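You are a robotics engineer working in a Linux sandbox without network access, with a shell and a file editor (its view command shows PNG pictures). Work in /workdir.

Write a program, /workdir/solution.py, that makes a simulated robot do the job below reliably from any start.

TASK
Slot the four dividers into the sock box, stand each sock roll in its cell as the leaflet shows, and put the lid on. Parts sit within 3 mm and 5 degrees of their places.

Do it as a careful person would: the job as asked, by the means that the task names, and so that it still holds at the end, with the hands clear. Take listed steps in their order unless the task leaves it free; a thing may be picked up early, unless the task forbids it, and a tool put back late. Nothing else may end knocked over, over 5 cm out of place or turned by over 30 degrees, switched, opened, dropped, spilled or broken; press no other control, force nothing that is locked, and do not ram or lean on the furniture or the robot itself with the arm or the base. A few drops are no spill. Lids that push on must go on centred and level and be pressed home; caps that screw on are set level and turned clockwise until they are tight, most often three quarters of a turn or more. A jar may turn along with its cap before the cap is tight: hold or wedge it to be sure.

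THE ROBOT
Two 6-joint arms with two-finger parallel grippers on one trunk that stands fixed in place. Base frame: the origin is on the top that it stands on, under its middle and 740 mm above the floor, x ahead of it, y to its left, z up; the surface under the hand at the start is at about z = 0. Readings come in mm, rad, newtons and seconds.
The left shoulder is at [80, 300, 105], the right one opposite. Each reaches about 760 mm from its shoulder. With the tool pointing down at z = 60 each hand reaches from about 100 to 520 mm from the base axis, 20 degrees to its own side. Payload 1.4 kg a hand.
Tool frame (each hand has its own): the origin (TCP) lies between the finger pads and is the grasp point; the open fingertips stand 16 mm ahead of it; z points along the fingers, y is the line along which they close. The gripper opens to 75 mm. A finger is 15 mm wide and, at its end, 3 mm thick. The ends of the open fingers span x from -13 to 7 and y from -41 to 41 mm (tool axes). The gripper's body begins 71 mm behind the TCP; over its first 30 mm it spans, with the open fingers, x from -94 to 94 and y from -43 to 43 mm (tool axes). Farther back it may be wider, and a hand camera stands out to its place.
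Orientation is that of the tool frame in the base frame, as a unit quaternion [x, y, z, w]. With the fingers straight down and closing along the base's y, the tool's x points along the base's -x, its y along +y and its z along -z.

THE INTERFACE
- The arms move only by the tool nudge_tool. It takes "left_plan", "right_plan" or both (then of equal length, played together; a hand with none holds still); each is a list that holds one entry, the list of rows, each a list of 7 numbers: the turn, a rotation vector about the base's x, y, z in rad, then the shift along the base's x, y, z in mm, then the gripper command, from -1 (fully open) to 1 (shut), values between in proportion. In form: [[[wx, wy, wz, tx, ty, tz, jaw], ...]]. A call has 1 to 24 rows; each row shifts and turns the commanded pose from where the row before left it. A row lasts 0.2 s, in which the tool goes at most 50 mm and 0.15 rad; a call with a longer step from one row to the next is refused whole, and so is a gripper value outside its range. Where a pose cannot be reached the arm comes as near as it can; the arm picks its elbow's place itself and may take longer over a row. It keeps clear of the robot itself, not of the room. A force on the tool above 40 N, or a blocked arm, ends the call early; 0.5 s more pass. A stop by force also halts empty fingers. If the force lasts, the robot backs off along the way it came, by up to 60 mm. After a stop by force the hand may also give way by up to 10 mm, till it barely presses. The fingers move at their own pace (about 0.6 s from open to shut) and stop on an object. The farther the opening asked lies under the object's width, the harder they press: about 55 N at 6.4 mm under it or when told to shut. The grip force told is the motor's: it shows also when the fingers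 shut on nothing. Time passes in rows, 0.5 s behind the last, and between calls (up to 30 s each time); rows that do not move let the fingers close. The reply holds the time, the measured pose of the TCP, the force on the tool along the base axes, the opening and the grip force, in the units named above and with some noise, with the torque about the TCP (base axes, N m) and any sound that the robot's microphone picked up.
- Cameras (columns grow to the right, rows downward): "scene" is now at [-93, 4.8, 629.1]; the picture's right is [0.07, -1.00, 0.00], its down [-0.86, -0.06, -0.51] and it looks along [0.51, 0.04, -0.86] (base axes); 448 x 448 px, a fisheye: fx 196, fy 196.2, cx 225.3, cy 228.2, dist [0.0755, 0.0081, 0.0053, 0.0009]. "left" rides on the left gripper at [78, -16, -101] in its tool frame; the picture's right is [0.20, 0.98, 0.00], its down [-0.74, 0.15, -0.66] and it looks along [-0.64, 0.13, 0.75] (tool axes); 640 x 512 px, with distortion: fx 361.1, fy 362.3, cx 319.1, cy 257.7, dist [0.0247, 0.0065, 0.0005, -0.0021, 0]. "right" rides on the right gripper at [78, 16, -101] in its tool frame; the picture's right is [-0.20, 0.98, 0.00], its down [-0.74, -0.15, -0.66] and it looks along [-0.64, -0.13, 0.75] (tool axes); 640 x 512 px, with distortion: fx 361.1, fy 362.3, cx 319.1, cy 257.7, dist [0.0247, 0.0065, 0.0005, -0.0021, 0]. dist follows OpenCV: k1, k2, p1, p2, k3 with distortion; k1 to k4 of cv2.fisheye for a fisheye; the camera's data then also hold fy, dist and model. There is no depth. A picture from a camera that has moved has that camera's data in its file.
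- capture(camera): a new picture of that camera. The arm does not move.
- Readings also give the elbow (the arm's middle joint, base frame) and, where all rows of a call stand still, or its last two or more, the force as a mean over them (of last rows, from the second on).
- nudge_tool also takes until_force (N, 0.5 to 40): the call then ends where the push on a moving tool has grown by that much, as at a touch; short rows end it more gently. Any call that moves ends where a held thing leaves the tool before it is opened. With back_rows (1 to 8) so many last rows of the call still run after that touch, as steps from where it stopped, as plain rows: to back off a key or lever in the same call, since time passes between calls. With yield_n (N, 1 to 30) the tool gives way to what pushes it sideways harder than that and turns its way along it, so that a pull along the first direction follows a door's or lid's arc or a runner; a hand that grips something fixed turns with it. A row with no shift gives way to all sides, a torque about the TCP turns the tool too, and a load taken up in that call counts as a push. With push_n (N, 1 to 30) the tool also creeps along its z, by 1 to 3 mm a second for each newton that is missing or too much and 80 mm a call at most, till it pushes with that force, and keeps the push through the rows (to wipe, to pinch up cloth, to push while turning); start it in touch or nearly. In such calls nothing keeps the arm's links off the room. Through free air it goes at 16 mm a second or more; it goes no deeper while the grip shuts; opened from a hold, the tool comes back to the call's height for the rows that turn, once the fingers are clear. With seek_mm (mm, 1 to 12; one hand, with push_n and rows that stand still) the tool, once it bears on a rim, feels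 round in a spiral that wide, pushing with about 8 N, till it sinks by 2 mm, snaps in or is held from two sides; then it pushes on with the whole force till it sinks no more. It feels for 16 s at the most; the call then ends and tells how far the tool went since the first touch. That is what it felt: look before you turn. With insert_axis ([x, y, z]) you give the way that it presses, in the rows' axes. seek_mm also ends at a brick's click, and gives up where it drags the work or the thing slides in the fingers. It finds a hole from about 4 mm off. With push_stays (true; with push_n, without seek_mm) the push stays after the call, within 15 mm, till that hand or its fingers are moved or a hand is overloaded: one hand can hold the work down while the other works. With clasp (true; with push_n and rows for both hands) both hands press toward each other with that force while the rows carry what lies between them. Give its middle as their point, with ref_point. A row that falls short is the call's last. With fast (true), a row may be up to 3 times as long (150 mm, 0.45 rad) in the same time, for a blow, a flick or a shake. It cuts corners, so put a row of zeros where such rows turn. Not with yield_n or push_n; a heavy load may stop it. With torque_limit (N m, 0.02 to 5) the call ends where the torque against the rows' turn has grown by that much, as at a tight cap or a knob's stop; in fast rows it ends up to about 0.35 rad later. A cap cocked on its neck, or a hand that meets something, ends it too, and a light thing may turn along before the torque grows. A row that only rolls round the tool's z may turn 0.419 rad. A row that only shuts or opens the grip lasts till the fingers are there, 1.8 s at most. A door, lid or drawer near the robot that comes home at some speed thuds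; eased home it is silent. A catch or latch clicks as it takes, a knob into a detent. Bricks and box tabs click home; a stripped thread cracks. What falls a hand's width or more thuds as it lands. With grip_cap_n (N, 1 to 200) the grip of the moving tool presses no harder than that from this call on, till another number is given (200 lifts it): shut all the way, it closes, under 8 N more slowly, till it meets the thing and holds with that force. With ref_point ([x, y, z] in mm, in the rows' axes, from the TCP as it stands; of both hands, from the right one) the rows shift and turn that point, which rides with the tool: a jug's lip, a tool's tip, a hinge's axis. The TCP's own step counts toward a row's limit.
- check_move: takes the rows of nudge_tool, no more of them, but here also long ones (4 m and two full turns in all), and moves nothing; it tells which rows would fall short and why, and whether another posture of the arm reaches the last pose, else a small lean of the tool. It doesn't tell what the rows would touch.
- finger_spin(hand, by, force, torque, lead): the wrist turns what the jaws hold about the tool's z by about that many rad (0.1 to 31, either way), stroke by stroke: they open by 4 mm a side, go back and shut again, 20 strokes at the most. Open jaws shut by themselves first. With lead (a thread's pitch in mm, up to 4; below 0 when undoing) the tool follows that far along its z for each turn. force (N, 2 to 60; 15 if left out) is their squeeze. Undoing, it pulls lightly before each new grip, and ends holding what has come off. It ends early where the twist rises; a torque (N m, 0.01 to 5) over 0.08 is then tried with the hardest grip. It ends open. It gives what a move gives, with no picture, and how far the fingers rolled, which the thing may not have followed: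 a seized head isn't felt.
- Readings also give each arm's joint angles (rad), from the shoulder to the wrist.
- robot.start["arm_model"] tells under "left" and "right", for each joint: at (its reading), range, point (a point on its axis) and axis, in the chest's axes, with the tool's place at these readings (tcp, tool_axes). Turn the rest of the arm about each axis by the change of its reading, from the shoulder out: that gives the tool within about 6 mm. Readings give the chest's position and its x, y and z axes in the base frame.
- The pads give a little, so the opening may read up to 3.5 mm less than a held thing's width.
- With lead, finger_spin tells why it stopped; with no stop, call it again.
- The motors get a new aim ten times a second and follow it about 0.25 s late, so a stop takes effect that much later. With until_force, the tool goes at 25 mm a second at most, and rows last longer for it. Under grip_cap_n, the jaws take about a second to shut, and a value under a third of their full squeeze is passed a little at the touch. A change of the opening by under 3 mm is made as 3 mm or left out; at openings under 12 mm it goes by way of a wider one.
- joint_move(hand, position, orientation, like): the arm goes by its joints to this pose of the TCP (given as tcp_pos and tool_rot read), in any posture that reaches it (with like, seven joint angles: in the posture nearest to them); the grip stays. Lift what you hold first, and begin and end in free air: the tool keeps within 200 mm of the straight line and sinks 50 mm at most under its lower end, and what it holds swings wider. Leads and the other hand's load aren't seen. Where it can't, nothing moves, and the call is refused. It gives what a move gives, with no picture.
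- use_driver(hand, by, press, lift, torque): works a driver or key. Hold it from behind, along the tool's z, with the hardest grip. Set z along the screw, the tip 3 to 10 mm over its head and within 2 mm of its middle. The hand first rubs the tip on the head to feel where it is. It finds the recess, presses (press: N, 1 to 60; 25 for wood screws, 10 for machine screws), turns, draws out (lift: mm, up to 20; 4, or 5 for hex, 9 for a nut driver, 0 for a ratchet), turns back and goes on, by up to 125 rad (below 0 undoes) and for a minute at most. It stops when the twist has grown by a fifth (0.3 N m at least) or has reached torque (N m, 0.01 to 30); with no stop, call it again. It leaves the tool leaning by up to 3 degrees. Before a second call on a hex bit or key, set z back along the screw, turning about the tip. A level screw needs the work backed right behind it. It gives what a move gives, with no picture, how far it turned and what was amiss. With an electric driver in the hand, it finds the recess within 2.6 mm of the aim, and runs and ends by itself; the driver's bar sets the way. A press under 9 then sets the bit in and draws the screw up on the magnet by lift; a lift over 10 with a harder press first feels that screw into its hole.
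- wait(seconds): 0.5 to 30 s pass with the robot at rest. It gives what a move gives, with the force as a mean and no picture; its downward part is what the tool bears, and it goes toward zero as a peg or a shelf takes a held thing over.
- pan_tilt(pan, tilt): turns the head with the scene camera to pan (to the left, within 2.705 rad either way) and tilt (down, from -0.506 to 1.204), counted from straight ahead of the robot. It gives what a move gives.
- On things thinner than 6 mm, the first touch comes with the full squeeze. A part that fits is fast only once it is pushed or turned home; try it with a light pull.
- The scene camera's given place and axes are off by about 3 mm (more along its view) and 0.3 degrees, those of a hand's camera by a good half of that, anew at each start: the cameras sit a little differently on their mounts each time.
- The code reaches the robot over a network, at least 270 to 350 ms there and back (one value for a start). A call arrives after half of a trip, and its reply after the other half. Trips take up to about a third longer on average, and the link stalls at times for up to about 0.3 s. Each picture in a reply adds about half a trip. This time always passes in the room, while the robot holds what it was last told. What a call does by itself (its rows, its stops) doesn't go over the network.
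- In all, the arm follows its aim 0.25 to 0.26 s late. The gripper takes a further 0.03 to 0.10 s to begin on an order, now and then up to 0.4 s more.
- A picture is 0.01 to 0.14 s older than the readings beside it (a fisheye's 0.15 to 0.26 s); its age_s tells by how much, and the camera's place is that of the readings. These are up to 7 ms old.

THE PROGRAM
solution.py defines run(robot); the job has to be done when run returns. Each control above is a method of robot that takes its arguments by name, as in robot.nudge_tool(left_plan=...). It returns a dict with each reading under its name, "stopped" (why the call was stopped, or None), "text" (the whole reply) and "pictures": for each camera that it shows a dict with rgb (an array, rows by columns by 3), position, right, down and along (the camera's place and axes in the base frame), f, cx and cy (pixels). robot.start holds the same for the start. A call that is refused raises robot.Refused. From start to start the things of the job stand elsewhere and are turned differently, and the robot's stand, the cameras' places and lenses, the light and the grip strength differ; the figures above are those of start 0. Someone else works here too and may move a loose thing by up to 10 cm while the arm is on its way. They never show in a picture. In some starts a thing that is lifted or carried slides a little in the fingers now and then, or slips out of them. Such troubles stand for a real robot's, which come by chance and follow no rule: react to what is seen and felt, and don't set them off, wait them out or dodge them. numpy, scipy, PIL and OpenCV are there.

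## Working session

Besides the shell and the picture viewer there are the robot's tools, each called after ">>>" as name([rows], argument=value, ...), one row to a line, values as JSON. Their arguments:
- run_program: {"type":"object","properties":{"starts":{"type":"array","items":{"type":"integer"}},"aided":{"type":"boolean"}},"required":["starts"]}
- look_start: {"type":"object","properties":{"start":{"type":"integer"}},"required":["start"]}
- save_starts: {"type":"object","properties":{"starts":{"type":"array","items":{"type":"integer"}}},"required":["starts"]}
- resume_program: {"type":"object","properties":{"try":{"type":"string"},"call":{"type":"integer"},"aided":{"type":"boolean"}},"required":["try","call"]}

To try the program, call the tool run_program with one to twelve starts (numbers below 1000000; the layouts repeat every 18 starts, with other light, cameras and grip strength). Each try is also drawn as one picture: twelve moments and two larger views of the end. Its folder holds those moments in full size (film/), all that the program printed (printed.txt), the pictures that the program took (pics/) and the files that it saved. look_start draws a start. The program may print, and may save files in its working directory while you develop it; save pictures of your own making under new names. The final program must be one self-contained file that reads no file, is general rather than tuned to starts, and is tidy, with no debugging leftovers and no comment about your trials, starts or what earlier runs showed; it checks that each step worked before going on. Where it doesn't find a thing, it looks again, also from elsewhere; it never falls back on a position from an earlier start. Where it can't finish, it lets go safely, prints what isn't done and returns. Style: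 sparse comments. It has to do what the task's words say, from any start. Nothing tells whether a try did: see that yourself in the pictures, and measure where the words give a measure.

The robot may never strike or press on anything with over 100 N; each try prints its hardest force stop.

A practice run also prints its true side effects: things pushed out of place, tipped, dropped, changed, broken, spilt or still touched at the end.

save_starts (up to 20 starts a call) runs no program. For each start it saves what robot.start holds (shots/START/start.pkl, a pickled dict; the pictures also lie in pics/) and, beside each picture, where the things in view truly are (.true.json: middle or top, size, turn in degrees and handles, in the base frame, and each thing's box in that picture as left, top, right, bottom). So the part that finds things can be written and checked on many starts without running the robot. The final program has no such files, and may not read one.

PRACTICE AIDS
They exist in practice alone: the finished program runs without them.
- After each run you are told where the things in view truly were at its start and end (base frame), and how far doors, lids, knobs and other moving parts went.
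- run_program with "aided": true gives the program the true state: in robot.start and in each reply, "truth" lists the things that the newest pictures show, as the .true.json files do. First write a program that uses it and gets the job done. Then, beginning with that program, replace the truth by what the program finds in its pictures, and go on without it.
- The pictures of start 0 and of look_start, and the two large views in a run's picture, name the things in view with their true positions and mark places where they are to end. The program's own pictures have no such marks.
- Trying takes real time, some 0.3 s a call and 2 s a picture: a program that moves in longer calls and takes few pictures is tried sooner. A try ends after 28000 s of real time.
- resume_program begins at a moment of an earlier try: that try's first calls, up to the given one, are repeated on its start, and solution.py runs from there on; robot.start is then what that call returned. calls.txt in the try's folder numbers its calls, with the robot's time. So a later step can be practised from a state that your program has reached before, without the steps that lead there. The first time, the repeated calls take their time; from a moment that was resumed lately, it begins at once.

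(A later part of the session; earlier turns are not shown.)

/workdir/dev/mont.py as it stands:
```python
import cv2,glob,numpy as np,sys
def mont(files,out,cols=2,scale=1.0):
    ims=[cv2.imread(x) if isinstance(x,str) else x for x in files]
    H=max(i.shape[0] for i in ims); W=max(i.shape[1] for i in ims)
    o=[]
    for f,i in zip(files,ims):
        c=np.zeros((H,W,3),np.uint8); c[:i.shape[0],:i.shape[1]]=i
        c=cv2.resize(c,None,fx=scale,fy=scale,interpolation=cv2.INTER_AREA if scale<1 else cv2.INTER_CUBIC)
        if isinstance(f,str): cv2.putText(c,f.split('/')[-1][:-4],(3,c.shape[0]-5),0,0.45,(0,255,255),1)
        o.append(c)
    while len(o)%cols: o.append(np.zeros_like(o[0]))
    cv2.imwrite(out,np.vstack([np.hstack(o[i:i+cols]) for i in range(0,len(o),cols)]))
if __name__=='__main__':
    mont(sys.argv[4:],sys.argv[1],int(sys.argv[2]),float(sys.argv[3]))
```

>>> run_program(starts=[214,235,236,237,238,239,240,241,242,243,244,268], aided=false)

```text
start 214: the program ran to its end; ended at 1445 s after 699 calls; force stops 0; side effects: none; picture: runs/069_start214/film.png
truly, at the start (base frame, mm): long divider middle [532.0, 444.0, 32.0], turned -135.0 degrees; short divider middle [484.0, 492.0, 32.0], turned -135.0 degrees; long divider middle [613.0, 428.0, 24.0], turned -119.0 degrees; short divider middle [508.0, 468.0, 32.0], turned -135.0 degrees; black sock roll middle [108.0, 87.0, 32.0], turned -92.0 degrees; grey sock roll middle [-61.0, -71.0, 32.0], turned -18.0 degrees; white sock roll middle [288.0, -30.0, 32.0], turned 155.0 degrees; blue sock roll middle [364.0, -90.0, 32.0], turned -143.0 degrees; green sock roll middle [221.0, -79.0, 32.0], turned 65.0 degrees; teal sock roll middle [201.0, -198.0, 32.0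], turned 18.0 degrees; red sock roll middle [565.0, 136.0, 32.0], turned -159.0 degrees; yellow sock roll middle [20.0, 169.0, 32.0], turned 74.0 degrees; pink sock roll middle [123.0, -160.0, 32.0], turned 179.0 degrees; sock box lid middle [783.0, 250.0, 18.0], turned -20.0 degrees; leaflet middle [498.0, -181.0, 133.0], turned -134.0 degrees; sock box middle [357.0, 180.0, 40.0], turned -135.0 degrees
truly, at the end (base frame, mm): long divider middle [384.0, 154.0, 30.0], turned -135.0 degrees; short divider middle [326.0, 149.0, 30.0], turned 135.0 degrees; long divider middle [331.0, 206.0, 30.0], turned -135.0 degrees; short divider middle [389.0, 211.0, 30.0], turned 135.0 degrees; black sock roll middle [472.0, 190.0, 38.0], turned -2.0 degrees; grey sock roll middle [409.0, 127.0, 38.0], turned -78.0 degrees; white sock roll middle [347.0, 67.0, 38.0], turned -159.0 degrees; blue sock roll middle [419.0, 243.0, 38.0], turned -83.0 degrees; green sock roll middle [358.0, 180.0, 38.0], turned 126.0 degrees; teal sock roll middle [294.0, 117.0, 38.0], turned 17.0 degrees; red sock roll middle [366.0, 294.0, 38.0], turned -159.0 degrees; yellow sock roll middle [304.0, 232.0, 38.0], turned 117.0 degrees; pink sock roll middle [242.0, 170.0, 38.0], turned -151.0 degrees; sock box lid middle [357.0, 180.0, 92.0], turned -135.0 degrees
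The box is filled and shut.

start 235: the program ran to its end; ended at 1594 s after 759 calls; force stops 0; side effects: none; picture: runs/069_start235/film.png
truly, at the start (base frame, mm): long divider middle [324.0, 433.0, 24.0], turned -89.0 degrees; short divider middle [194.0, 390.0, 32.0], turned -90.0 degrees; long divider middle [296.0, 390.0, 32.0], turned -90.0 degrees; short divider middle [228.0, 390.0, 32.0], turned -90.0 degrees; black sock roll middle [116.0, -93.0, 32.0], turned 47.0 degrees; grey sock roll middle [119.0, 73.0, 32.0], turned 40.0 degrees; white sock roll middle [563.0, -268.0, 32.0], turned 83.0 degrees; green sock roll middle [276.0, -404.0, 32.0], turned 30.0 degrees; teal sock roll middle [507.0, 100.0, 32.0], turned 170.0 degrees; red sock roll middle [455.0, -216.0, 32.0], turned -162.0 degrees; yellow sock roll middle [357.0, -210.0, 32.0], turned 72.0 degrees; pink sock roll middle [349.0, -117.0, 32.0], turned -59.0 degrees; sock box lid middle [481.0, 429.0, 18.0], turned -91.0 degrees; sock box middle [325.0, 80.0, 40.0], turned -90.0 degrees; leaflet middle [678.0, 22.0, 133.0], turned -90.0 degrees
truly, at the end (base frame, mm): long divider middle [288.0, 81.0, 30.0], turned 90.0 degrees; short divider middle [325.0, 125.0, 30.0], turned -180.0 degrees; long divider middle [362.0, 81.0, 30.0], turned 90.0 degrees; short divider middle [326.0, 37.0, 30.0], turned 180.0 degrees; black sock roll middle [399.0, 169.0, 38.0], turned -163.0 degrees; grey sock roll middle [400.0, 80.0, 38.0], turned 100.0 degrees; white sock roll middle [398.0, -6.0, 38.0], turned -157.0 degrees; blue sock roll middle [325.0, 167.0, 38.0], turned 84.0 degrees; green sock roll middle [324.0, 81.0, 38.0], turned -165.0 degrees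; teal sock roll middle [325.0, -8.0, 38.0], turned 154.0 degrees; red sock roll middle [252.0, 169.0, 38.0], turned -57.0 degrees; yellow sock roll middle [253.0, 80.0, 38.0], turned -168.0 degrees; pink sock roll middle [251.0, -7.0, 38.0], turned 51.0 degrees; sock box lid middle [325.0, 80.0, 92.0], turned -90.0 degrees
Setback: the pink roll is not where it was
The box is filled and shut.

start 236: the program ran to its end; ended at 1403 s after 685 calls; force stops 0; side effects: none; picture: runs/069_start236/film.png
truly, at the start (base frame, mm): long divider middle [329.0, 642.0, 24.0], turned -87.0 degrees; short divider middle [194.0, 590.0, 32.0], turned -90.0 degrees; long divider middle [296.0, 590.0, 32.0], turned -90.0 degrees; short divider middle [228.0, 590.0, 32.0], turned -90.0 degrees; black sock roll middle [126.0, 54.0, 32.0], turned 146.0 degrees; grey sock roll middle [48.0, -146.0, 32.0], turned 95.0 degrees; white sock roll middle [360.0, 61.0, 32.0], turned 29.0 degrees; blue sock roll middle [440.0, -52.0, 32.0], turned -151.0 degrees; green sock roll middle [454.0, 94.0, 32.0], turned 84.0 degrees; teal sock roll middle [488.0, 24.0, 32.0], turned -102.0 degrees; red sock roll middle [283.0, -167.0, 32.0], turned 86.0 degrees; yellow sock roll middle [114.0, 172.0, 32.0], turned -163.0 degrees; pink sock roll middle [452.0, -188.0, 32.0], turned 161.0 degrees; sock box lid middle [498.0, 611.0, 18.0], turned 85.0 degrees; sock box middle [325.0, 280.0, 40.0], turned -90.0 degrees; leaflet middle [665.0, 238.0, 133.0], turned -90.0 degrees
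truly, at the end (base frame, mm): long divider middle [289.0, 280.0, 30.0], turned 90.0 degrees; short divider middle [326.0, 237.0, 30.0], turned 180.0 degrees; long divider middle [363.0, 280.0, 30.0], turned 90.0 degrees; short divider middle [326.0, 324.0, 30.0], turned 180.0 degrees; black sock roll middle [399.0, 369.0, 38.0], turned -123.0 degrees; grey sock roll middle [400.0, 281.0, 38.0], turned -175.0 degrees; white sock roll middle [398.0, 193.0, 38.0], turned 14.0 degrees; blue sock roll middle [326.0, 367.0, 38.0], turned -60.0 degrees; green sock roll middle [327.0, 281.0, 38.0], turned 115.0 degrees; teal sock roll middle [325.0, 191.0, 38.0], turned -117.0 degrees; red sock roll middle [251.0, 368.0, 38.0], turned -154.0 degrees; yellow sock roll middle [251.0, 280.0, 38.0], turned -167.0 degrees; pink sock roll middle [252.0, 193.0, 38.0], turned -94.0 degrees; sock box lid middle [325.0, 280.0, 92.0], turned 90.0 degrees
Setback: the yellow roll is not where it was
The box is filled and shut.

start 237: the program ran to its end; ended at 1495 s after 755 calls; force stops 0; side effects: none; picture: runs/069_start237/film.png
truly, at the start (base frame, mm): long divider middle [169.0, 473.0, 24.0], turned -90.0 degrees; short divider middle [194.0, 490.0, 32.0], turned -90.0 degrees; long divider middle [347.0, 468.0, 24.0], turned -99.0 degrees; short divider middle [228.0, 490.0, 32.0], turned -90.0 degrees; black sock roll middle [142.0, -233.0, 32.0], turned 60.0 degrees; grey sock roll middle [340.0, -40.0, 32.0], turned -101.0 degrees; white sock roll middle [313.0, -194.0, 32.0], turned 42.0 degrees; blue sock roll middle [100.0, -55.0, 32.0], turned 4.0 degrees; green sock roll middle [467.0, -193.0, 32.0], turned 29.0 degrees;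 teal sock roll middle [432.0, -93.0, 32.0], turned 108.0 degrees; red sock roll middle [275.0, -359.0, 32.0], turned -62.0 degrees; yellow sock roll middle [143.0, 26.0, 32.0], turned -142.0 degrees; pink sock roll middle [249.0, -66.0, 32.0], turned 58.0 degrees; sock box lid middle [568.0, 528.0, 18.0], turned -112.0 degrees; sock box middle [325.0, 180.0, 40.0], turned -90.0 degrees; leaflet middle [659.0, 101.0, 133.0], turned -89.0 degrees
truly, at the end (base frame, mm): long divider middle [289.0, 181.0, 30.0], turned 90.0 degrees; short divider middle [326.0, 137.0, 30.0], turned 180.0 degrees; long divider middle [363.0, 181.0, 30.0], turned 90.0 degrees; short divider middle [326.0, 224.0, 30.0], turned 180.0 degrees; black sock roll middle [399.0, 268.0, 38.0], turned -136.0 degrees; grey sock roll middle [398.0, 179.0, 38.0], turned -56.0 degrees; white sock roll middle [400.0, 92.0, 38.0], turned 117.0 degrees; blue sock roll middle [325.0, 269.0, 38.0], turned 34.0 degrees; green sock roll middle [325.0, 181.0, 38.0], turned 172.0 degrees; teal sock roll middle [325.0, 92.0, 38.0], turned 108.0 degrees; red sock roll middle [252.0, 268.0, 38.0], turned 72.0 degrees; yellow sock roll middle [250.0, 179.0, 38.0], turned -67.0 degrees; pink sock roll middle [252.0, 92.0, 38.0], turned 105.0 degrees; sock box lid middle [325.0, 180.0, 92.0], turned -90.0 degrees
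Setback: the green roll is not where it was
The box is filled and shut.

start 238: the program ran to its end; ended at 1338 s after 672 calls; force stops 0; side effects: none; picture: runs/069_start238/film.png
truly, at the start (base frame, mm): long divider middle [351.0, 619.0, 24.0], turned -94.0 degrees; short divider middle [194.0, 590.0, 32.0], turned -90.0 degrees; long divider middle [316.0, 610.0, 24.0], turned -88.0 degrees; short divider middle [228.0, 590.0, 32.0], turned -90.0 degrees; black sock roll middle [95.0, -62.0, 32.0], turned 21.0 degrees; grey sock roll middle [527.0, -201.0, 32.0], turned 95.0 degrees; white sock roll middle [313.0, -228.0, 32.0], turned 100.0 degrees; blue sock roll middle [132.0, 126.0, 32.0], turned -169.0 degrees; green sock roll middle [363.0, 11.0, 32.0], turned 179.0 degrees; teal sock roll middle [526.0, -89.0, 32.0], turned 45.0 degrees; red sock roll middle [494.0, 232.0, 32.0], turned -177.0 degrees; yellow sock roll middle [199.0, -17.0, 32.0], turned -94.0 degrees; pink sock roll middle [290.0, 53.0, 32.0], turned -39.0 degrees; sock box lid middle [550.0, 676.0, 18.0], turned -71.0 degrees; sock box middle [325.0, 280.0, 40.0], turned -90.0 degrees; leaflet middle [654.0, 217.0, 133.0], turned -88.0 degrees
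truly, at the end (base frame, mm): long divider middle [363.0, 281.0, 30.0], turned -90.0 degrees; short divider middle [326.0, 236.0, 30.0], turned -180.0 degrees; long divider middle [289.0, 281.0, 30.0], turned -90.0 degrees; short divider middle [326.0, 325.0, 30.0], turned -180.0 degrees; black sock roll middle [398.0, 368.0, 38.0], turned 156.0 degrees; grey sock roll middle [399.0, 281.0, 38.0], turned -129.0 degrees; white sock roll middle [400.0, 193.0, 38.0], turned 130.0 degrees; blue sock roll middle [325.0, 367.0, 38.0], turned -79.0 degrees; green sock roll middle [325.0, 279.0, 38.0], turned -136.0 degrees; teal sock roll middle [325.0, 192.0, 38.0], turned 121.0 degrees; red sock roll middle [253.0, 369.0, 38.0], turned -162.0 degrees; yellow sock roll middle [252.0, 280.0, 38.0], turned -35.0 degrees; pink sock roll middle [252.0, 192.0, 38.0], turned -9.0 degrees; sock box lid middle [326.0, 280.0, 92.0], turned -90.0 degrees
The box is filled and shut.

start 239: the program ran to its end; ended at 1436 s after 695 calls; force stops 0; side effects: none; picture: runs/069_start239/film.png
truly, at the start (base frame, mm): long divider middle [132.0, 479.0, 24.0], turned -103.0 degrees; short divider middle [194.0, 490.0, 32.0], turned -90.0 degrees; long divider middle [373.0, 509.0, 24.0], turned -86.0 degrees; short divider middle [228.0, 490.0, 32.0], turned -90.0 degrees; black sock roll middle [490.0, 12.0, 32.0], turned 55.0 degrees; grey sock roll middle [324.0, -44.0, 32.0], turned 80.0 degrees; white sock roll middle [512.0, 174.0, 32.0], turned 68.0 degrees; blue sock roll middle [146.0, -34.0, 32.0], turned -108.0 degrees; green sock roll middle [383.0, -206.0, 32.0], turned -154.0 degrees; teal sock roll middle [331.0, -125.0, 32.0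], turned 62.0 degrees; red sock roll middle [484.0, -106.0, 32.0], turned 32.0 degrees; yellow sock roll middle [59.0, 156.0, 32.0], turned -88.0 degrees; pink sock roll middle [463.0, -284.0, 32.0], turned 171.0 degrees; sock box lid middle [556.0, 549.0, 18.0], turned 10.0 degrees; sock box middle [325.0, 180.0, 40.0], turned -90.0 degrees; leaflet middle [674.0, 120.0, 133.0], turned -90.0 degrees
truly, at the end (base frame, mm): long divider middle [289.0, 181.0, 30.0], turned 90.0 degrees; short divider middle [326.0, 225.0, 30.0], turned 180.0 degrees; long divider middle [363.0, 180.0, 30.0], turned 90.0 degrees; short divider middle [326.0, 136.0, 30.0], turned 180.0 degrees; black sock roll middle [399.0, 268.0, 38.0], turned 130.0 degrees; grey sock roll middle [401.0, 181.0, 38.0], turned 141.0 degrees; white sock roll middle [400.0, 91.0, 38.0], turned 69.0 degrees; blue sock roll middle [325.0, 268.0, 38.0], turned -78.0 degrees; green sock roll middle [325.0, 180.0, 38.0], turned -33.0 degrees; teal sock roll middle [326.0, 91.0, 38.0], turned 77.0 degrees; red sock roll middle [252.0, 268.0, 38.0], turned 123.0 degrees; yellow sock roll middle [252.0, 180.0, 38.0], turned -42.0 degrees; pink sock roll middle [251.0, 92.0, 38.0], turned -69.0 degrees; sock box lid middle [325.0, 180.0, 92.0], turned -90.0 degrees
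The box is filled and shut.

start 240: the program ran to its end; ended at 1371 s after 684 calls; force stops 0; side effects: none; picture: runs/069_start240/film.png
truly, at the start (base frame, mm): long divider middle [169.0, 593.0, 24.0], turned -90.0 degrees; short divider middle [194.0, 590.0, 32.0], turned -90.0 degrees; long divider middle [351.0, 567.0, 24.0], turned -95.0 degrees; short divider middle [228.0, 590.0, 32.0], turned -90.0 degrees; black sock roll middle [94.0, -31.0, 32.0], turned 74.0 degrees; grey sock roll middle [463.0, 20.0, 32.0], turned -165.0 degrees; white sock roll middle [477.0, -101.0, 32.0], turned -155.0 degrees; blue sock roll middle [160.0, 319.0, 32.0], turned 46.0 degrees; green sock roll middle [516.0, -214.0, 32.0], turned 62.0 degrees; teal sock roll middle [120.0, 193.0, 32.0], turned -118.0 degrees; red sock roll middle [343.0, -145.0, 32.0], turned -45.0 degrees; yellow sock roll middle [240.0, -54.0, 32.0], turned 172.0 degrees; pink sock roll middle [497.0, 97.0, 32.0], turned -160.0 degrees; sock box lid middle [592.0, 621.0, 18.0], turned -176.0 degrees; sock box middle [325.0, 280.0, 40.0], turned -90.0 degrees; leaflet middle [647.0, 192.0, 133.0], turned -88.0 degrees
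truly, at the end (base frame, mm): long divider middle [289.0, 280.0, 30.0], turned 90.0 degrees; short divider middle [326.0, 236.0, 30.0], turned 180.0 degrees; long divider middle [363.0, 280.0, 30.0], turned 90.0 degrees; short divider middle [325.0, 325.0, 30.0], turned -180.0 degrees; black sock roll middle [398.0, 368.0, 38.0], turned -92.0 degrees; grey sock roll middle [400.0, 279.0, 38.0], turned -135.0 degrees; white sock roll middle [400.0, 192.0, 38.0], turned -140.0 degrees; blue sock roll middle [324.0, 369.0, 38.0], turned -44.0 degrees; green sock roll middle [326.0, 281.0, 38.0], turned 152.0 degrees; teal sock roll middle [326.0, 194.0, 38.0], turned -42.0 degrees; red sock roll middle [252.0, 369.0, 38.0], turned 0.0 degrees; yellow sock roll middle [251.0, 280.0, 38.0], turned -127.0 degrees; pink sock roll middle [252.0, 192.0, 38.0], turned -160.0 degrees; sock box lid middle [325.0, 280.0, 92.0], turned 90.0 degrees
The box is filled and shut.

start 241: the program ran to its end; ended at 1156 s after 606 calls; force stops 0; side effects: none; picture: runs/069_start241/film.png
truly, at the start (base frame, mm): long divider middle [262.0, 590.0, 32.0], turned -90.0 degrees; short divider middle [194.0, 590.0, 32.0], turned -90.0 degrees; long divider middle [309.0, 568.0, 32.0], turned -90.0 degrees; short divider middle [228.0, 590.0, 32.0], turned -90.0 degrees; black sock roll middle [413.0, 71.0, 32.0], turned 122.0 degrees; grey sock roll middle [378.0, -121.0, 32.0], turned -1.0 degrees; white sock roll middle [265.0, 67.0, 32.0], turned 8.0 degrees; blue sock roll middle [106.0, -84.0, 32.0], turned -15.0 degrees; green sock roll middle [272.0, -56.0, 32.0], turned 121.0 degrees; teal sock roll middle [119.0, 194.0, 32.0], turned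 -18.0 degrees; red sock roll middle [479.0, -24.0, 32.0], turned -8.0 degrees; yellow sock roll middle [86.0, 106.0, 32.0], turned 29.0 degrees; pink sock roll middle [491.0, 173.0, 32.0], turned 84.0 degrees; sock box lid middle [522.0, 713.0, 18.0], turned 158.0 degrees; sock box middle [325.0, 280.0, 40.0], turned -90.0 degrees; leaflet middle [674.0, 220.0, 133.0], turned -90.0 degrees
truly, at the end (base frame, mm): long divider middle [363.0, 280.0, 30.0], turned 90.0 degrees; short divider middle [326.0, 236.0, 30.0], turned 180.0 degrees; long divider middle [289.0, 281.0, 30.0], turned 90.0 degrees; short divider middle [326.0, 324.0, 30.0], turned 180.0 degrees; black sock roll middle [400.0, 367.0, 38.0], turned -134.0 degrees; grey sock roll middle [399.0, 280.0, 38.0], turned 59.0 degrees; white sock roll middle [399.0, 193.0, 38.0], turned 24.0 degrees; blue sock roll middle [325.0, 368.0, 38.0], turned 120.0 degrees; green sock roll middle [327.0, 280.0, 38.0], turned -179.0 degrees; teal sock roll middle [325.0, 191.0, 38.0], turned 42.0 degrees; red sock roll middle [250.0, 367.0, 38.0], turned 52.0 degrees; yellow sock roll middle [251.0, 280.0, 38.0], turned 103.0 degrees; pink sock roll middle [253.0, 191.0, 38.0], turned 84.0 degrees; sock box lid middle [325.0, 280.0, 92.0], turned 90.0 degrees
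The box is filled and shut.

start 242: the program ran to its end; ended at 1351 s after 671 calls; force stops 0; side effects: none; picture: runs/069_start242/film.png
truly, at the start (base frame, mm): long divider middle [338.0, 477.0, 24.0], turned -84.0 degrees; short divider middle [194.0, 490.0, 32.0], turned -90.0 degrees; long divider middle [296.0, 490.0, 32.0], turned -90.0 degrees; short divider middle [228.0, 490.0, 32.0], turned -90.0 degrees; black sock roll middle [336.0, -89.0, 32.0], turned 112.0 degrees; grey sock roll middle [95.0, -78.0, 32.0], turned 36.0 degrees; white sock roll middle [442.0, -179.0, 32.0], turned -41.0 degrees; blue sock roll middle [357.0, -320.0, 32.0], turned -75.0 degrees; green sock roll middle [345.0, -240.0, 32.0], turned 34.0 degrees; teal sock roll middle [515.0, 141.0, 32.0], turned 160.0 degrees; red sock roll middle [515.0, -17.0, 32.0], turned -106.0 degrees; yellow sock roll middle [306.0, -9.0, 32.0], turned -104.0 degrees; pink sock roll middle [143.0, 84.0, 32.0], turned 154.0 degrees; sock box lid middle [550.0, 552.0, 18.0], turned 140.0 degrees; sock box middle [325.0, 180.0, 40.0], turned -90.0 degrees; leaflet middle [675.0, 129.0, 133.0], turned -91.0 degrees
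truly, at the end (base frame, mm): long divider middle [289.0, 181.0, 30.0], turned 90.0 degrees; short divider middle [326.0, 137.0, 30.0], turned 180.0 degrees; long divider middle [363.0, 181.0, 30.0], turned 90.0 degrees; short divider middle [326.0, 225.0, 30.0], turned -180.0 degrees; black sock roll middle [400.0, 268.0, 38.0], turned -173.0 degrees; grey sock roll middle [399.0, 181.0, 38.0], turned 126.0 degrees; white sock roll middle [400.0, 91.0, 38.0], turned 4.0 degrees; blue sock roll middle [325.0, 268.0, 38.0], turned 31.0 degrees; green sock roll middle [325.0, 180.0, 38.0], turned 124.0 degrees; teal sock roll middle [326.0, 92.0, 38.0], turned 130.0 degrees; red sock roll middle [250.0, 268.0, 38.0], turned -76.0 degrees; yellow sock roll middle [252.0, 180.0, 38.0], turned -44.0 degrees; pink sock roll middle [252.0, 92.0, 38.0], turned -86.0 degrees; sock box lid middle [325.0, 180.0, 92.0], turned 90.0 degrees
The box is filled and shut.

start 243: the program ran to its end; ended at 1186 s after 631 calls; force stops 0; side effects: none; picture: runs/069_start243/film.png
truly, at the start (base frame, mm): long divider middle [157.0, 593.0, 24.0], turned -84.0 degrees; short divider middle [194.0, 590.0, 32.0], turned -90.0 degrees; long divider middle [296.0, 589.0, 32.0], turned -90.0 degrees; short divider middle [228.0, 590.0, 32.0], turned -90.0 degrees; black sock roll middle [338.0, -117.0, 32.0], turned 106.0 degrees; grey sock roll middle [256.0, -130.0, 32.0], turned -34.0 degrees; white sock roll middle [483.0, -50.0, 32.0], turned -110.0 degrees; blue sock roll middle [191.0, -43.0, 32.0], turned 16.0 degrees; green sock roll middle [391.0, -8.0, 32.0], turned -48.0 degrees; teal sock roll middle [347.0, 85.0, 32.0], turned 108.0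 degrees; red sock roll middle [167.0, 89.0, 32.0], turned -54.0 degrees; yellow sock roll middle [370.0, -226.0, 32.0], turned 24.0 degrees; pink sock roll middle [504.0, 179.0, 32.0], turned -148.0 degrees; sock box lid middle [459.0, 595.0, 18.0], turned -83.0 degrees; sock box middle [325.0, 280.0, 40.0], turned -90.0 degrees; leaflet middle [675.0, 159.0, 133.0], turned -88.0 degrees
truly, at the end (base frame, mm): long divider middle [288.0, 280.0, 30.0], turned -90.0 degrees; short divider middle [325.0, 236.0, 30.0], turned -180.0 degrees; long divider middle [362.0, 281.0, 30.0], turned -90.0 degrees; short divider middle [326.0, 325.0, 30.0], turned -180.0 degrees; black sock roll middle [400.0, 368.0, 38.0], turned -135.0 degrees; grey sock roll middle [400.0, 280.0, 38.0], turned 27.0 degrees; white sock roll middle [400.0, 192.0, 38.0], turned -65.0 degrees; blue sock roll middle [326.0, 368.0, 38.0], turned 31.0 degrees; green sock roll middle [325.0, 278.0, 38.0], turned -4.0 degrees; teal sock roll middle [327.0, 192.0, 38.0], turned 123.0 degrees; red sock roll middle [252.0, 369.0, 38.0], turned -23.0 degrees; yellow sock roll middle [252.0, 279.0, 38.0], turned 145.0 degrees; pink sock roll middle [252.0, 191.0, 38.0], turned -148.0 degrees; sock box lid middle [325.0, 280.0, 92.0], turned -90.0 degrees
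The box is filled and shut.

start 244: the program ran to its end; ended at 1499 s after 771 calls; force stops 0; side effects: none; picture: runs/069_start244/film.png
truly, at the start (base frame, mm): long divider middle [330.0, 601.0, 24.0], turned -84.0 degrees; short divider middle [194.0, 590.0, 32.0], turned -90.0 degrees; long divider middle [296.0, 590.0, 32.0], turned -90.0 degrees; short divider middle [228.0, 590.0, 32.0], turned -90.0 degrees; black sock roll middle [172.0, 91.0, 32.0], turned 50.0 degrees; grey sock roll middle [272.0, -90.0, 32.0], turned 95.0 degrees; white sock roll middle [435.0, -2.0, 32.0], turned 104.0 degrees; blue sock roll middle [200.0, -3.0, 32.0], turned -44.0 degrees; green sock roll middle [348.0, -252.0, 32.0], turned 132.0 degrees; teal sock roll middle [332.0, 36.0, 32.0], turned 160.0 degrees; red sock roll middle [497.0, 181.0, 32.0], turned -23.0 degrees; yellow sock roll middle [474.0, -131.0, 32.0], turned -42.0 degrees; pink sock roll middle [63.0, -155.0, 32.0], turned 103.0 degrees; sock box lid middle [536.0, 694.0, 18.0], turned 162.0 degrees; sock box middle [325.0, 280.0, 40.0], turned -90.0 degrees; leaflet middle [675.0, 229.0, 133.0], turned -88.0 degrees
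truly, at the end (base frame, mm): long divider middle [289.0, 281.0, 30.0], turned -90.0 degrees; short divider middle [326.0, 237.0, 30.0], turned 180.0 degrees; long divider middle [363.0, 281.0, 30.0], turned 90.0 degrees; short divider middle [326.0, 325.0, 30.0], turned -180.0 degrees; black sock roll middle [399.0, 367.0, 38.0], turned 170.0 degrees; grey sock roll middle [400.0, 279.0, 38.0], turned 155.0 degrees; white sock roll middle [398.0, 192.0, 38.0], turned 135.0 degrees; blue sock roll middle [324.0, 368.0, 38.0], turned 76.0 degrees; green sock roll middle [325.0, 280.0, 38.0], turned -87.0 degrees; teal sock roll middle [326.0, 192.0, 38.0], turned 161.0 degrees; red sock roll middle [252.0, 368.0, 38.0], turned 7.0 degrees; yellow sock roll middle [251.0, 280.0, 38.0], turned 48.0 degrees; pink sock roll middle [252.0, 192.0, 38.0], turned 178.0 degrees; sock box lid middle [326.0, 279.0, 92.0], turned 90.0 degrees
The box is filled and shut.

start 268: the program ran to its end; ended at 1711 s after 840 calls; force stops 0; side effects: none; picture: runs/069_start268/film.png
truly, at the start (base frame, mm): long divider middle [532.0, 444.0, 32.0], turned -135.0 degrees; short divider middle [484.0, 492.0, 32.0], turned -135.0 degrees; long divider middle [613.0, 428.0, 24.0], turned -119.0 degrees; short divider middle [508.0, 468.0, 32.0], turned -135.0 degrees; black sock roll middle [108.0, 87.0, 32.0], turned -92.0 degrees; grey sock roll middle [-61.0, -71.0, 32.0], turned -18.0 degrees; white sock roll middle [288.0, -30.0, 32.0], turned 155.0 degrees; blue sock roll middle [364.0, -90.0, 32.0], turned -143.0 degrees; green sock roll middle [221.0, -79.0, 32.0], turned 65.0 degrees; teal sock roll middle [201.0, -198.0, 32.0], turned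 18.0 degrees; red sock roll middle [565.0, 136.0, 32.0], turned -159.0 degrees; yellow sock roll middle [20.0, 169.0, 32.0], turned 74.0 degrees; pink sock roll middle [123.0, -160.0, 32.0], turned 179.0 degrees; sock box lid middle [783.0, 250.0, 18.0], turned -20.0 degrees; leaflet middle [498.0, -181.0, 133.0], turned -134.0 degrees; sock box middle [357.0, 180.0, 40.0], turned -135.0 degrees
truly, at the end (base frame, mm): long divider middle [384.0, 154.0, 30.0], turned -135.0 degrees; short divider middle [327.0, 149.0, 30.0], turned 135.0 degrees; long divider middle [332.0, 206.0, 30.0], turned -135.0 degrees; short divider middle [390.0, 211.0, 30.0], turned 135.0 degrees; black sock roll middle [472.0, 191.0, 38.0], turned -3.0 degrees; grey sock roll middle [408.0, 128.0, 38.0], turned -78.0 degrees; white sock roll middle [347.0, 66.0, 38.0], turned -160.0 degrees; blue sock roll middle [420.0, 241.0, 38.0], turned -83.0 degrees; green sock roll middle [357.0, 179.0, 38.0], turned 125.0 degrees; teal sock roll middle [295.0, 118.0, 38.0], turned 17.0 degrees; red sock roll middle [367.0, 293.0, 38.0], turned -159.0 degrees; yellow sock roll middle [305.0, 233.0, 38.0], turned 119.0 degrees; pink sock roll middle [243.0, 170.0, 38.0], turned -151.0 degrees; sock box lid middle [357.0, 180.0, 92.0], turned -135.0 degrees
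Setback: left arm cannot reach
The box is filled and shut.
```

```bash
cd /workdir && cat src/[a-z]_*.py | diff - solution.py && diff solution.py runs/069_start268/solution.py && echo "solution.py = tested build" && cp solution.py old/solution_069.py && cp -r src old/src_069; python dev/mont.py /tmp/end.png 4 0.5 $(for s in 214 235 236 237 238 239 240 241 242 243 244 268; do ls runs/069_start$s/pics/*_left.png | sort -V | tail -1; done)
```

```text
solution.py = tested build
```

View /tmp/end.png

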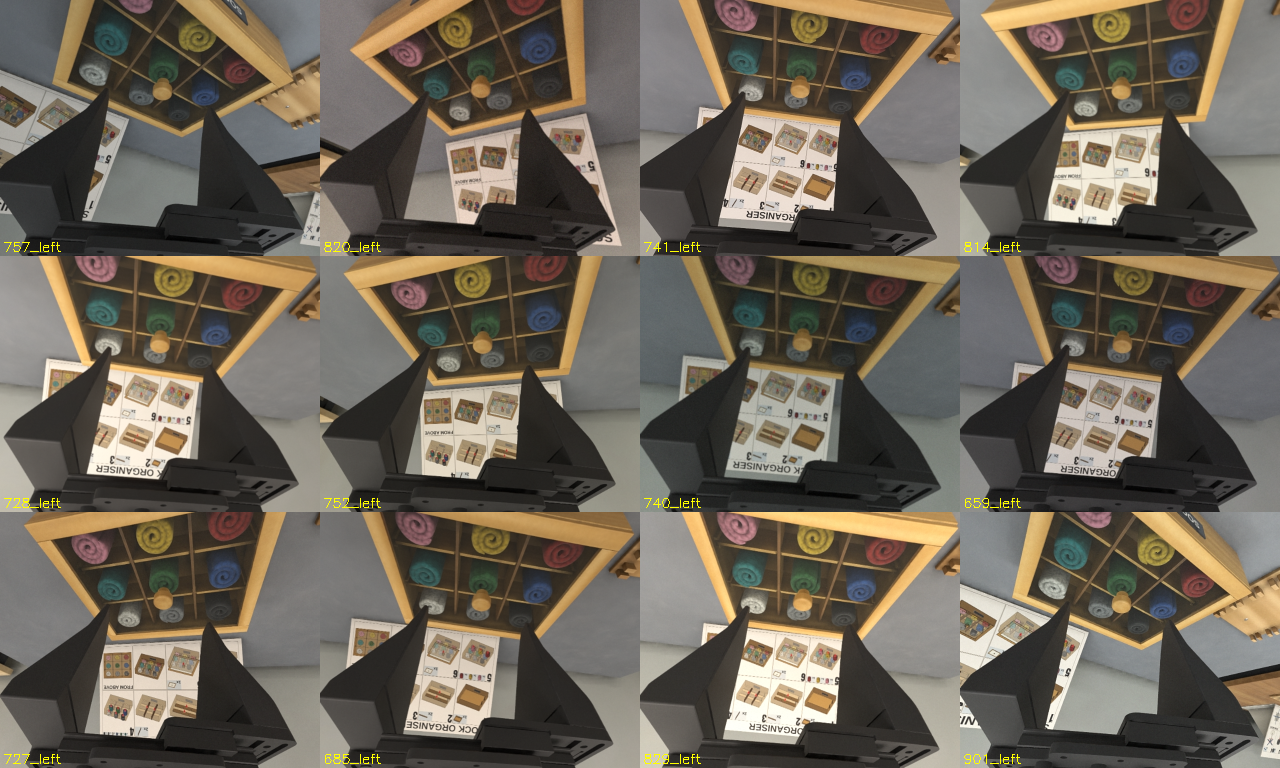

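>>> run_program(starts=[245,246,247,248,249,251,252], aided=false)

```text
start 245: the program ran to its end; ended at 1305 s after 660 calls; force stops 0; side effects: none; picture: runs/070_start245/film.png
truly, at the start (base frame, mm): long divider middle [346.0, 539.0, 24.0], turned -84.0 degrees; short divider middle [194.0, 540.0, 32.0], turned -90.0 degrees; long divider middle [296.0, 540.0, 32.0], turned -90.0 degrees; short divider middle [228.0, 540.0, 32.0], turned -90.0 degrees; black sock roll middle [185.0, 2.0, 32.0], turned 30.0 degrees; grey sock roll middle [143.0, 143.0, 32.0], turned 52.0 degrees; white sock roll middle [492.0, 205.0, 32.0], turned 101.0 degrees; blue sock roll middle [276.0, 24.0, 32.0], turned -54.0 degrees; green sock roll middle [426.0, -205.0, 32.0], turned 54.0 degrees; teal sock roll middle [264.0, -136.0, 32.0], turned 127.0 degrees; red sock roll middle [127.0, -218.0, 32.0], turned -57.0 degrees; yellow sock roll middle [86.0, -90.0, 32.0], turned -78.0 degrees; pink sock roll middle [425.0, -120.0, 32.0], turned 94.0 degrees; sock box lid middle [524.0, 545.0, 18.0], turned 85.0 degrees; sock box middle [325.0, 230.0, 40.0], turned -90.0 degrees; leaflet middle [659.0, 146.0, 133.0], turned -90.0 degrees
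truly, at the end (base frame, mm): long divider middle [289.0, 231.0, 30.0], turned 90.0 degrees; short divider middle [326.0, 187.0, 30.0], turned -180.0 degrees; long divider middle [363.0, 231.0, 30.0], turned 90.0 degrees; short divider middle [326.0, 275.0, 30.0], turned -180.0 degrees; black sock roll middle [399.0, 318.0, 38.0], turned 121.0 degrees; grey sock roll middle [400.0, 231.0, 38.0], turned 82.0 degrees; white sock roll middle [400.0, 142.0, 38.0], turned 72.0 degrees; blue sock roll middle [325.0, 319.0, 38.0], turned -38.0 degrees; green sock roll middle [326.0, 229.0, 38.0], turned 144.0 degrees; teal sock roll middle [327.0, 142.0, 38.0], turned 143.0 degrees; red sock roll middle [252.0, 318.0, 38.0], turned 79.0 degrees; yellow sock roll middle [250.0, 230.0, 38.0], turned 13.0 degrees; pink sock roll middle [251.0, 141.0, 38.0], turned 170.0 degrees; sock box lid middle [325.0, 230.0, 92.0], turned 90.0 degrees
The box is filled and shut.

start 246: the program ran to its end; ended at 1691 s after 863 calls; force stops 0; side effects: none; picture: runs/070_start246/film.png
truly, at the start (base frame, mm): long divider middle [262.0, 490.0, 32.0], turned -90.0 degrees; short divider middle [194.0, 490.0, 32.0], turned -90.0 degrees; long divider middle [157.0, 491.0, 24.0], turned -92.0 degrees; short divider middle [228.0, 490.0, 32.0], turned -90.0 degrees; black sock roll middle [293.0, -5.0, 32.0], turned 154.0 degrees; grey sock roll middle [362.0, -195.0, 32.0], turned -162.0 degrees; white sock roll middle [464.0, 2.0, 32.0], turned 94.0 degrees; blue sock roll middle [386.0, -300.0, 32.0], turned -34.0 degrees; green sock roll middle [521.0, -259.0, 32.0], turned -139.0 degrees; teal sock roll middle [246.0, -116.0, 32.0], turned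 81.0 degrees; red sock roll middle [498.0, 267.0, 32.0], turned 111.0 degrees; yellow sock roll middle [329.0, -96.0, 32.0], turned -103.0 degrees; pink sock roll middle [494.0, -117.0, 32.0], turned -122.0 degrees; sock box lid middle [590.0, 507.0, 18.0], turned 84.0 degrees; sock box middle [325.0, 180.0, 40.0], turned -90.0 degrees; leaflet middle [674.0, 120.0, 133.0], turned -90.0 degrees
truly, at the end (base frame, mm): long divider middle [289.0, 180.0, 30.0], turned 90.0 degrees; short divider middle [325.0, 136.0, 30.0], turned -180.0 degrees; long divider middle [362.0, 181.0, 30.0], turned 90.0 degrees; short divider middle [326.0, 224.0, 30.0], turned -179.0 degrees; black sock roll middle [399.0, 269.0, 38.0], turned -86.0 degrees; grey sock roll middle [399.0, 180.0, 38.0], turned -101.0 degrees; white sock roll middle [399.0, 92.0, 38.0], turned 124.0 degrees; blue sock roll middle [325.0, 267.0, 38.0], turned 71.0 degrees; green sock roll middle [325.0, 179.0, 38.0], turned -33.0 degrees; teal sock roll middle [326.0, 91.0, 38.0], turned 98.0 degrees; red sock roll middle [252.0, 268.0, 38.0], turned 126.0 degrees; yellow sock roll middle [252.0, 180.0, 38.0], turned -42.0 degrees; pink sock roll middle [251.0, 90.0, 38.0], turned -73.0 degrees; sock box lid middle [325.0, 180.0, 92.0], turned 90.0 degrees
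Setback: the pink roll is not where it was
The box is filled and shut.

start 247: the program ran to its end; ended at 1297 s after 680 calls; force stops 0; side effects: none; picture: runs/070_start247/film.png
truly, at the start (base frame, mm): long divider middle [138.0, 542.0, 24.0], turned -95.0 degrees; short divider middle [194.0, 590.0, 32.0], turned -90.0 degrees; long divider middle [334.0, 623.0, 24.0], turned -84.0 degrees; short divider middle [228.0, 590.0, 32.0], turned -90.0 degrees; black sock roll middle [237.0, -58.0, 32.0], turned -150.0 degrees; grey sock roll middle [111.0, -71.0, 32.0], turned 86.0 degrees; white sock roll middle [446.0, 74.0, 32.0], turned -89.0 degrees; blue sock roll middle [360.0, -131.0, 32.0], turned 72.0 degrees; green sock roll middle [581.0, -108.0, 32.0], turned -8.0 degrees; teal sock roll middle [212.0, 85.0, 32.0], turned 91.0 degrees; red sock roll middle [492.0, 152.0, 32.0], turned 2.0 degrees; yellow sock roll middle [328.0, 50.0, 32.0], turned 86.0 degrees; pink sock roll middle [490.0, -241.0, 32.0], turned 104.0 degrees; sock box lid middle [578.0, 638.0, 18.0], turned -139.0 degrees; sock box middle [325.0, 280.0, 40.0], turned -90.0 degrees; leaflet middle [648.0, 196.0, 133.0], turned -91.0 degrees
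truly, at the end (base frame, mm): long divider middle [363.0, 280.0, 30.0], turned 90.0 degrees; short divider middle [326.0, 324.0, 30.0], turned 180.0 degrees; long divider middle [289.0, 281.0, 30.0], turned -90.0 degrees; short divider middle [326.0, 236.0, 30.0], turned 180.0 degrees; black sock roll middle [398.0, 369.0, 38.0], turned -60.0 degrees; grey sock roll middle [399.0, 280.0, 38.0], turned 161.0 degrees; white sock roll middle [399.0, 192.0, 38.0], turned -44.0 degrees; blue sock roll middle [326.0, 368.0, 38.0], turned 162.0 degrees; green sock roll middle [325.0, 279.0, 38.0], turned 82.0 degrees; teal sock roll middle [325.0, 191.0, 38.0], turned 122.0 degrees; red sock roll middle [252.0, 367.0, 38.0], turned 31.0 degrees; yellow sock roll middle [252.0, 280.0, 38.0], turned 131.0 degrees; pink sock roll middle [250.0, 193.0, 38.0], turned -166.0 degrees; sock box lid middle [325.0, 280.0, 92.0], turned -90.0 degrees
The box is filled and shut.

start 248: the program ran to its end; ended at 1196 s after 624 calls; force stops 0; side effects: none; picture: runs/070_start248/film.png
truly, at the start (base frame, mm): long divider middle [262.0, 540.0, 32.0], turned -90.0 degrees; short divider middle [194.0, 540.0, 32.0], turned -90.0 degrees; long divider middle [304.0, 535.0, 32.0], turned -85.0 degrees; short divider middle [228.0, 540.0, 32.0], turned -90.0 degrees; black sock roll middle [76.0, -110.0, 32.0], turned -137.0 degrees; grey sock roll middle [108.0, 81.0, 32.0], turned 9.0 degrees; white sock roll middle [369.0, -121.0, 32.0], turned 33.0 degrees; blue sock roll middle [201.0, 4.0, 32.0], turned -144.0 degrees; green sock roll middle [487.0, -216.0, 32.0], turned -130.0 degrees; teal sock roll middle [387.0, -12.0, 32.0], turned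 -133.0 degrees; red sock roll middle [503.0, 192.0, 32.0], turned -5.0 degrees; yellow sock roll middle [204.0, -86.0, 32.0], turned -48.0 degrees; pink sock roll middle [482.0, 115.0, 32.0], turned 87.0 degrees; sock box lid middle [517.0, 628.0, 18.0], turned 34.0 degrees; sock box middle [325.0, 230.0, 40.0], turned -90.0 degrees; leaflet middle [660.0, 157.0, 133.0], turned -87.0 degrees
truly, at the end (base frame, mm): long divider middle [363.0, 230.0, 30.0], turned 90.0 degrees; short divider middle [326.0, 186.0, 30.0], turned 180.0 degrees; long divider middle [289.0, 230.0, 30.0], turned 90.0 degrees; short divider middle [326.0, 274.0, 30.0], turned 180.0 degrees; black sock roll middle [400.0, 317.0, 38.0], turned 14.0 degrees; grey sock roll middle [401.0, 231.0, 38.0], turned 85.0 degrees; white sock roll middle [400.0, 141.0, 38.0], turned 63.0 degrees; blue sock roll middle [325.0, 319.0, 38.0], turned -38.0 degrees; green sock roll middle [324.0, 230.0, 38.0], turned -25.0 degrees; teal sock roll middle [326.0, 141.0, 38.0], turned -132.0 degrees; red sock roll middle [251.0, 316.0, 38.0], turned 26.0 degrees; yellow sock roll middle [252.0, 230.0, 38.0], turned 28.0 degrees; pink sock roll middle [252.0, 141.0, 38.0], turned 87.0 degrees; sock box lid middle [325.0, 230.0, 92.0], turned -90.0 degrees
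The box is filled and shut.

start 249: the program ran to its end; ended at 1567 s after 752 calls; force stops 0; side effects: none; picture: runs/070_start249/film.png
truly, at the start (base frame, mm): long divider middle [157.0, 405.0, 24.0], turned -86.0 degrees; short divider middle [194.0, 390.0, 32.0], turned -90.0 degrees; long divider middle [336.0, 369.0, 24.0], turned -91.0 degrees; short divider middle [228.0, 390.0, 32.0], turned -90.0 degrees; black sock roll middle [296.0, -205.0, 32.0], turned -151.0 degrees; grey sock roll middle [606.0, -298.0, 32.0], turned 142.0 degrees; white sock roll middle [316.0, -321.0, 32.0], turned 142.0 degrees; blue sock roll middle [460.0, -338.0, 32.0], turned 119.0 degrees; green sock roll middle [460.0, -131.0, 32.0], turned 101.0 degrees; teal sock roll middle [243.0, -108.0, 32.0], turned 99.0 degrees; red sock roll middle [503.0, 113.0, 32.0], turned 26.0 degrees; yellow sock roll middle [26.0, -136.0, 32.0], turned 26.0 degrees; pink sock roll middle [159.0, 70.0, 32.0], turned 161.0 degrees; sock box lid middle [527.0, 430.0, 18.0], turned 100.0 degrees; sock box middle [325.0, 80.0, 40.0], turned -90.0 degrees; leaflet middle [674.0, 20.0, 133.0], turned -90.0 degrees
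truly, at the end (base frame, mm): long divider middle [289.0, 81.0, 30.0], turned 90.0 degrees; short divider middle [326.0, 125.0, 30.0], turned 180.0 degrees; long divider middle [363.0, 81.0, 30.0], turned 90.0 degrees; short divider middle [326.0, 36.0, 30.0], turned 180.0 degrees; black sock roll middle [399.0, 167.0, 38.0], turned 29.0 degrees; grey sock roll middle [401.0, 81.0, 38.0], turned -68.0 degrees; white sock roll middle [399.0, -7.0, 38.0], turned -66.0 degrees; blue sock roll middle [325.0, 168.0, 38.0], turned -116.0 degrees; green sock roll middle [324.0, 81.0, 38.0], turned -168.0 degrees; teal sock roll middle [326.0, -8.0, 38.0], turned 129.0 degrees; red sock roll middle [251.0, 168.0, 38.0], turned 56.0 degrees; yellow sock roll middle [252.0, 80.0, 38.0], turned 131.0 degrees; pink sock roll middle [253.0, -8.0, 38.0], turned 162.0 degrees; sock box lid middle [325.0, 80.0, 92.0], turned 90.0 degrees
Setback: the box lid is not in the fingers
The box is filled and shut.

start 251: the program ran to its end; ended at 1219 s after 668 calls; force stops 0; side effects: none; picture: runs/070_start251/film.png
truly, at the start (base frame, mm): long divider middle [262.0, 580.0, 32.0], turned -90.0 degrees; short divider middle [194.0, 590.0, 32.0], turned -90.0 degrees; long divider middle [327.0, 594.0, 24.0], turned -91.0 degrees; short divider middle [228.0, 590.0, 32.0], turned -90.0 degrees; black sock roll middle [296.0, -39.0, 32.0], turned -79.0 degrees; grey sock roll middle [218.0, -90.0, 32.0], turned 119.0 degrees; white sock roll middle [502.0, 199.0, 32.0], turned -99.0 degrees; blue sock roll middle [370.0, -199.0, 32.0], turned -148.0 degrees; green sock roll middle [493.0, -82.0, 32.0], turned -79.0 degrees; teal sock roll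 middle [267.0, 93.0, 32.0], turned 153.0 degrees; red sock roll middle [385.0, 24.0, 32.0], turned -103.0 degrees; yellow sock roll middle [145.0, 239.0, 32.0], turned 23.0 degrees; pink sock roll middle [80.0, 97.0, 32.0], turned -115.0 degrees; sock box lid middle [490.0, 688.0, 18.0], turned -83.0 degrees; sock box middle [325.0, 280.0, 40.0], turned -90.0 degrees; leaflet middle [667.0, 194.0, 133.0], turned -92.0 degrees
truly, at the end (base frame, mm): long divider middle [363.0, 281.0, 30.0], turned -90.0 degrees; short divider middle [326.0, 325.0, 30.0], turned -180.0 degrees; long divider middle [289.0, 280.0, 30.0], turned -90.0 degrees; short divider middle [326.0, 236.0, 30.0], turned 180.0 degrees; black sock roll middle [399.0, 368.0, 38.0], turned -4.0 degrees; grey sock roll middle [399.0, 279.0, 38.0], turned 179.0 degrees; white sock roll middle [399.0, 191.0, 38.0], turned -113.0 degrees; blue sock roll middle [326.0, 368.0, 38.0], turned -43.0 degrees; green sock roll middle [326.0, 280.0, 38.0], turned -5.0 degrees; teal sock roll middle [324.0, 192.0, 38.0], turned -176.0 degrees; red sock roll middle [251.0, 368.0, 38.0], turned -42.0 degrees; yellow sock roll middle [251.0, 280.0, 38.0], turned 24.0 degrees; pink sock roll middle [251.0, 192.0, 38.0], turned -70.0 degrees; sock box lid middle [325.0, 280.0, 92.0], turned -90.0 degrees
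Setback: the box lid is not where it was
The box is filled and shut.

start 252: the program ran to its end; ended at 1221 s after 615 calls; force stops 0; side effects: none; picture: runs/070_start252/film.png
truly, at the start (base frame, mm): long divider middle [343.0, 561.0, 24.0], turned -97.0 degrees; short divider middle [194.0, 590.0, 32.0], turned -90.0 degrees; long divider middle [308.0, 587.0, 32.0], turned -90.0 degrees; short divider middle [228.0, 590.0, 32.0], turned -90.0 degrees; black sock roll middle [381.0, -106.0, 32.0], turned 164.0 degrees; grey sock roll middle [108.0, -95.0, 32.0], turned -12.0 degrees; white sock roll middle [511.0, 271.0, 32.0], turned 48.0 degrees; blue sock roll middle [340.0, 82.0, 32.0], turned 107.0 degrees; green sock roll middle [481.0, 101.0, 32.0], turned -173.0 degrees; teal sock roll middle [128.0, 141.0, 32.0], turned 153.0 degrees; red sock roll middle [331.0, -13.0, 32.0], turned 38.0 degrees; yellow sock roll middle [529.0, -90.0, 32.0], turned 135.0 degrees; pink sock roll middle [442.0, -182.0, 32.0], turned -91.0 degrees; sock box lid middle [552.0, 682.0, 18.0], turned -12.0 degrees; sock box middle [325.0, 280.0, 40.0], turned -90.0 degrees; leaflet middle [670.0, 206.0, 133.0], turned -92.0 degrees
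truly, at the end (base frame, mm): long divider middle [288.0, 281.0, 30.0], turned -90.0 degrees; short divider middle [325.0, 237.0, 30.0], turned -180.0 degrees; long divider middle [362.0, 281.0, 30.0], turned 90.0 degrees; short divider middle [326.0, 325.0, 30.0], turned -180.0 degrees; black sock roll middle [400.0, 367.0, 38.0], turned -61.0 degrees; grey sock roll middle [399.0, 281.0, 38.0], turned 78.0 degrees; white sock roll middle [399.0, 192.0, 38.0], turned 3.0 degrees; blue sock roll middle [325.0, 368.0, 38.0], turned -148.0 degrees; green sock roll middle [325.0, 280.0, 38.0], turned -144.0 degrees; teal sock roll middle [325.0, 192.0, 38.0], turned 153.0 degrees; red sock roll middle [251.0, 368.0, 38.0], turned 113.0 degrees; yellow sock roll middle [251.0, 281.0, 38.0], turned -134.0 degrees; pink sock roll middle [252.0, 193.0, 38.0], turned -15.0 degrees; sock box lid middle [326.0, 280.0, 92.0], turned -90.0 degrees
The box is filled and shut.
```

```bash
cd /workdir && python dev/mont.py /tmp/lid.png 5 0.42 $(ls runs/070_start249/pics/*.png | sort -V | tail -10) $(ls runs/070_start251/pics/*.png | sort -V | tail -10); diff solution.py runs/070_start252/solution.py && echo "tested build in place"; grep -n -i -E "open\(|pickle|truth|imwrite|imread|sleep|/workdir|debug|import " solution.py; grep -n "print(" solution.py; grep -n -i -E "#.*(start|trial|run |try)" solution.py
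```

```text
tested build in place
2:from contextlib import suppress
4:import cv2
5:import numpy as np
6:from scipy.ndimage import maximum_filter, uniform_filter1d
7:from scipy.optimize import linear_sum_assignment
8:from scipy.signal import fftconvolve
9:from scipy.spatial.transform import Rotation as Rot
1858:                print(f'Setback: {trouble}')
1884:    print('Not done: ' + ', '.join(undone) if undone else 'The box is filled and shut.')
28:# ---------------------------------------------------------------- geometry
```

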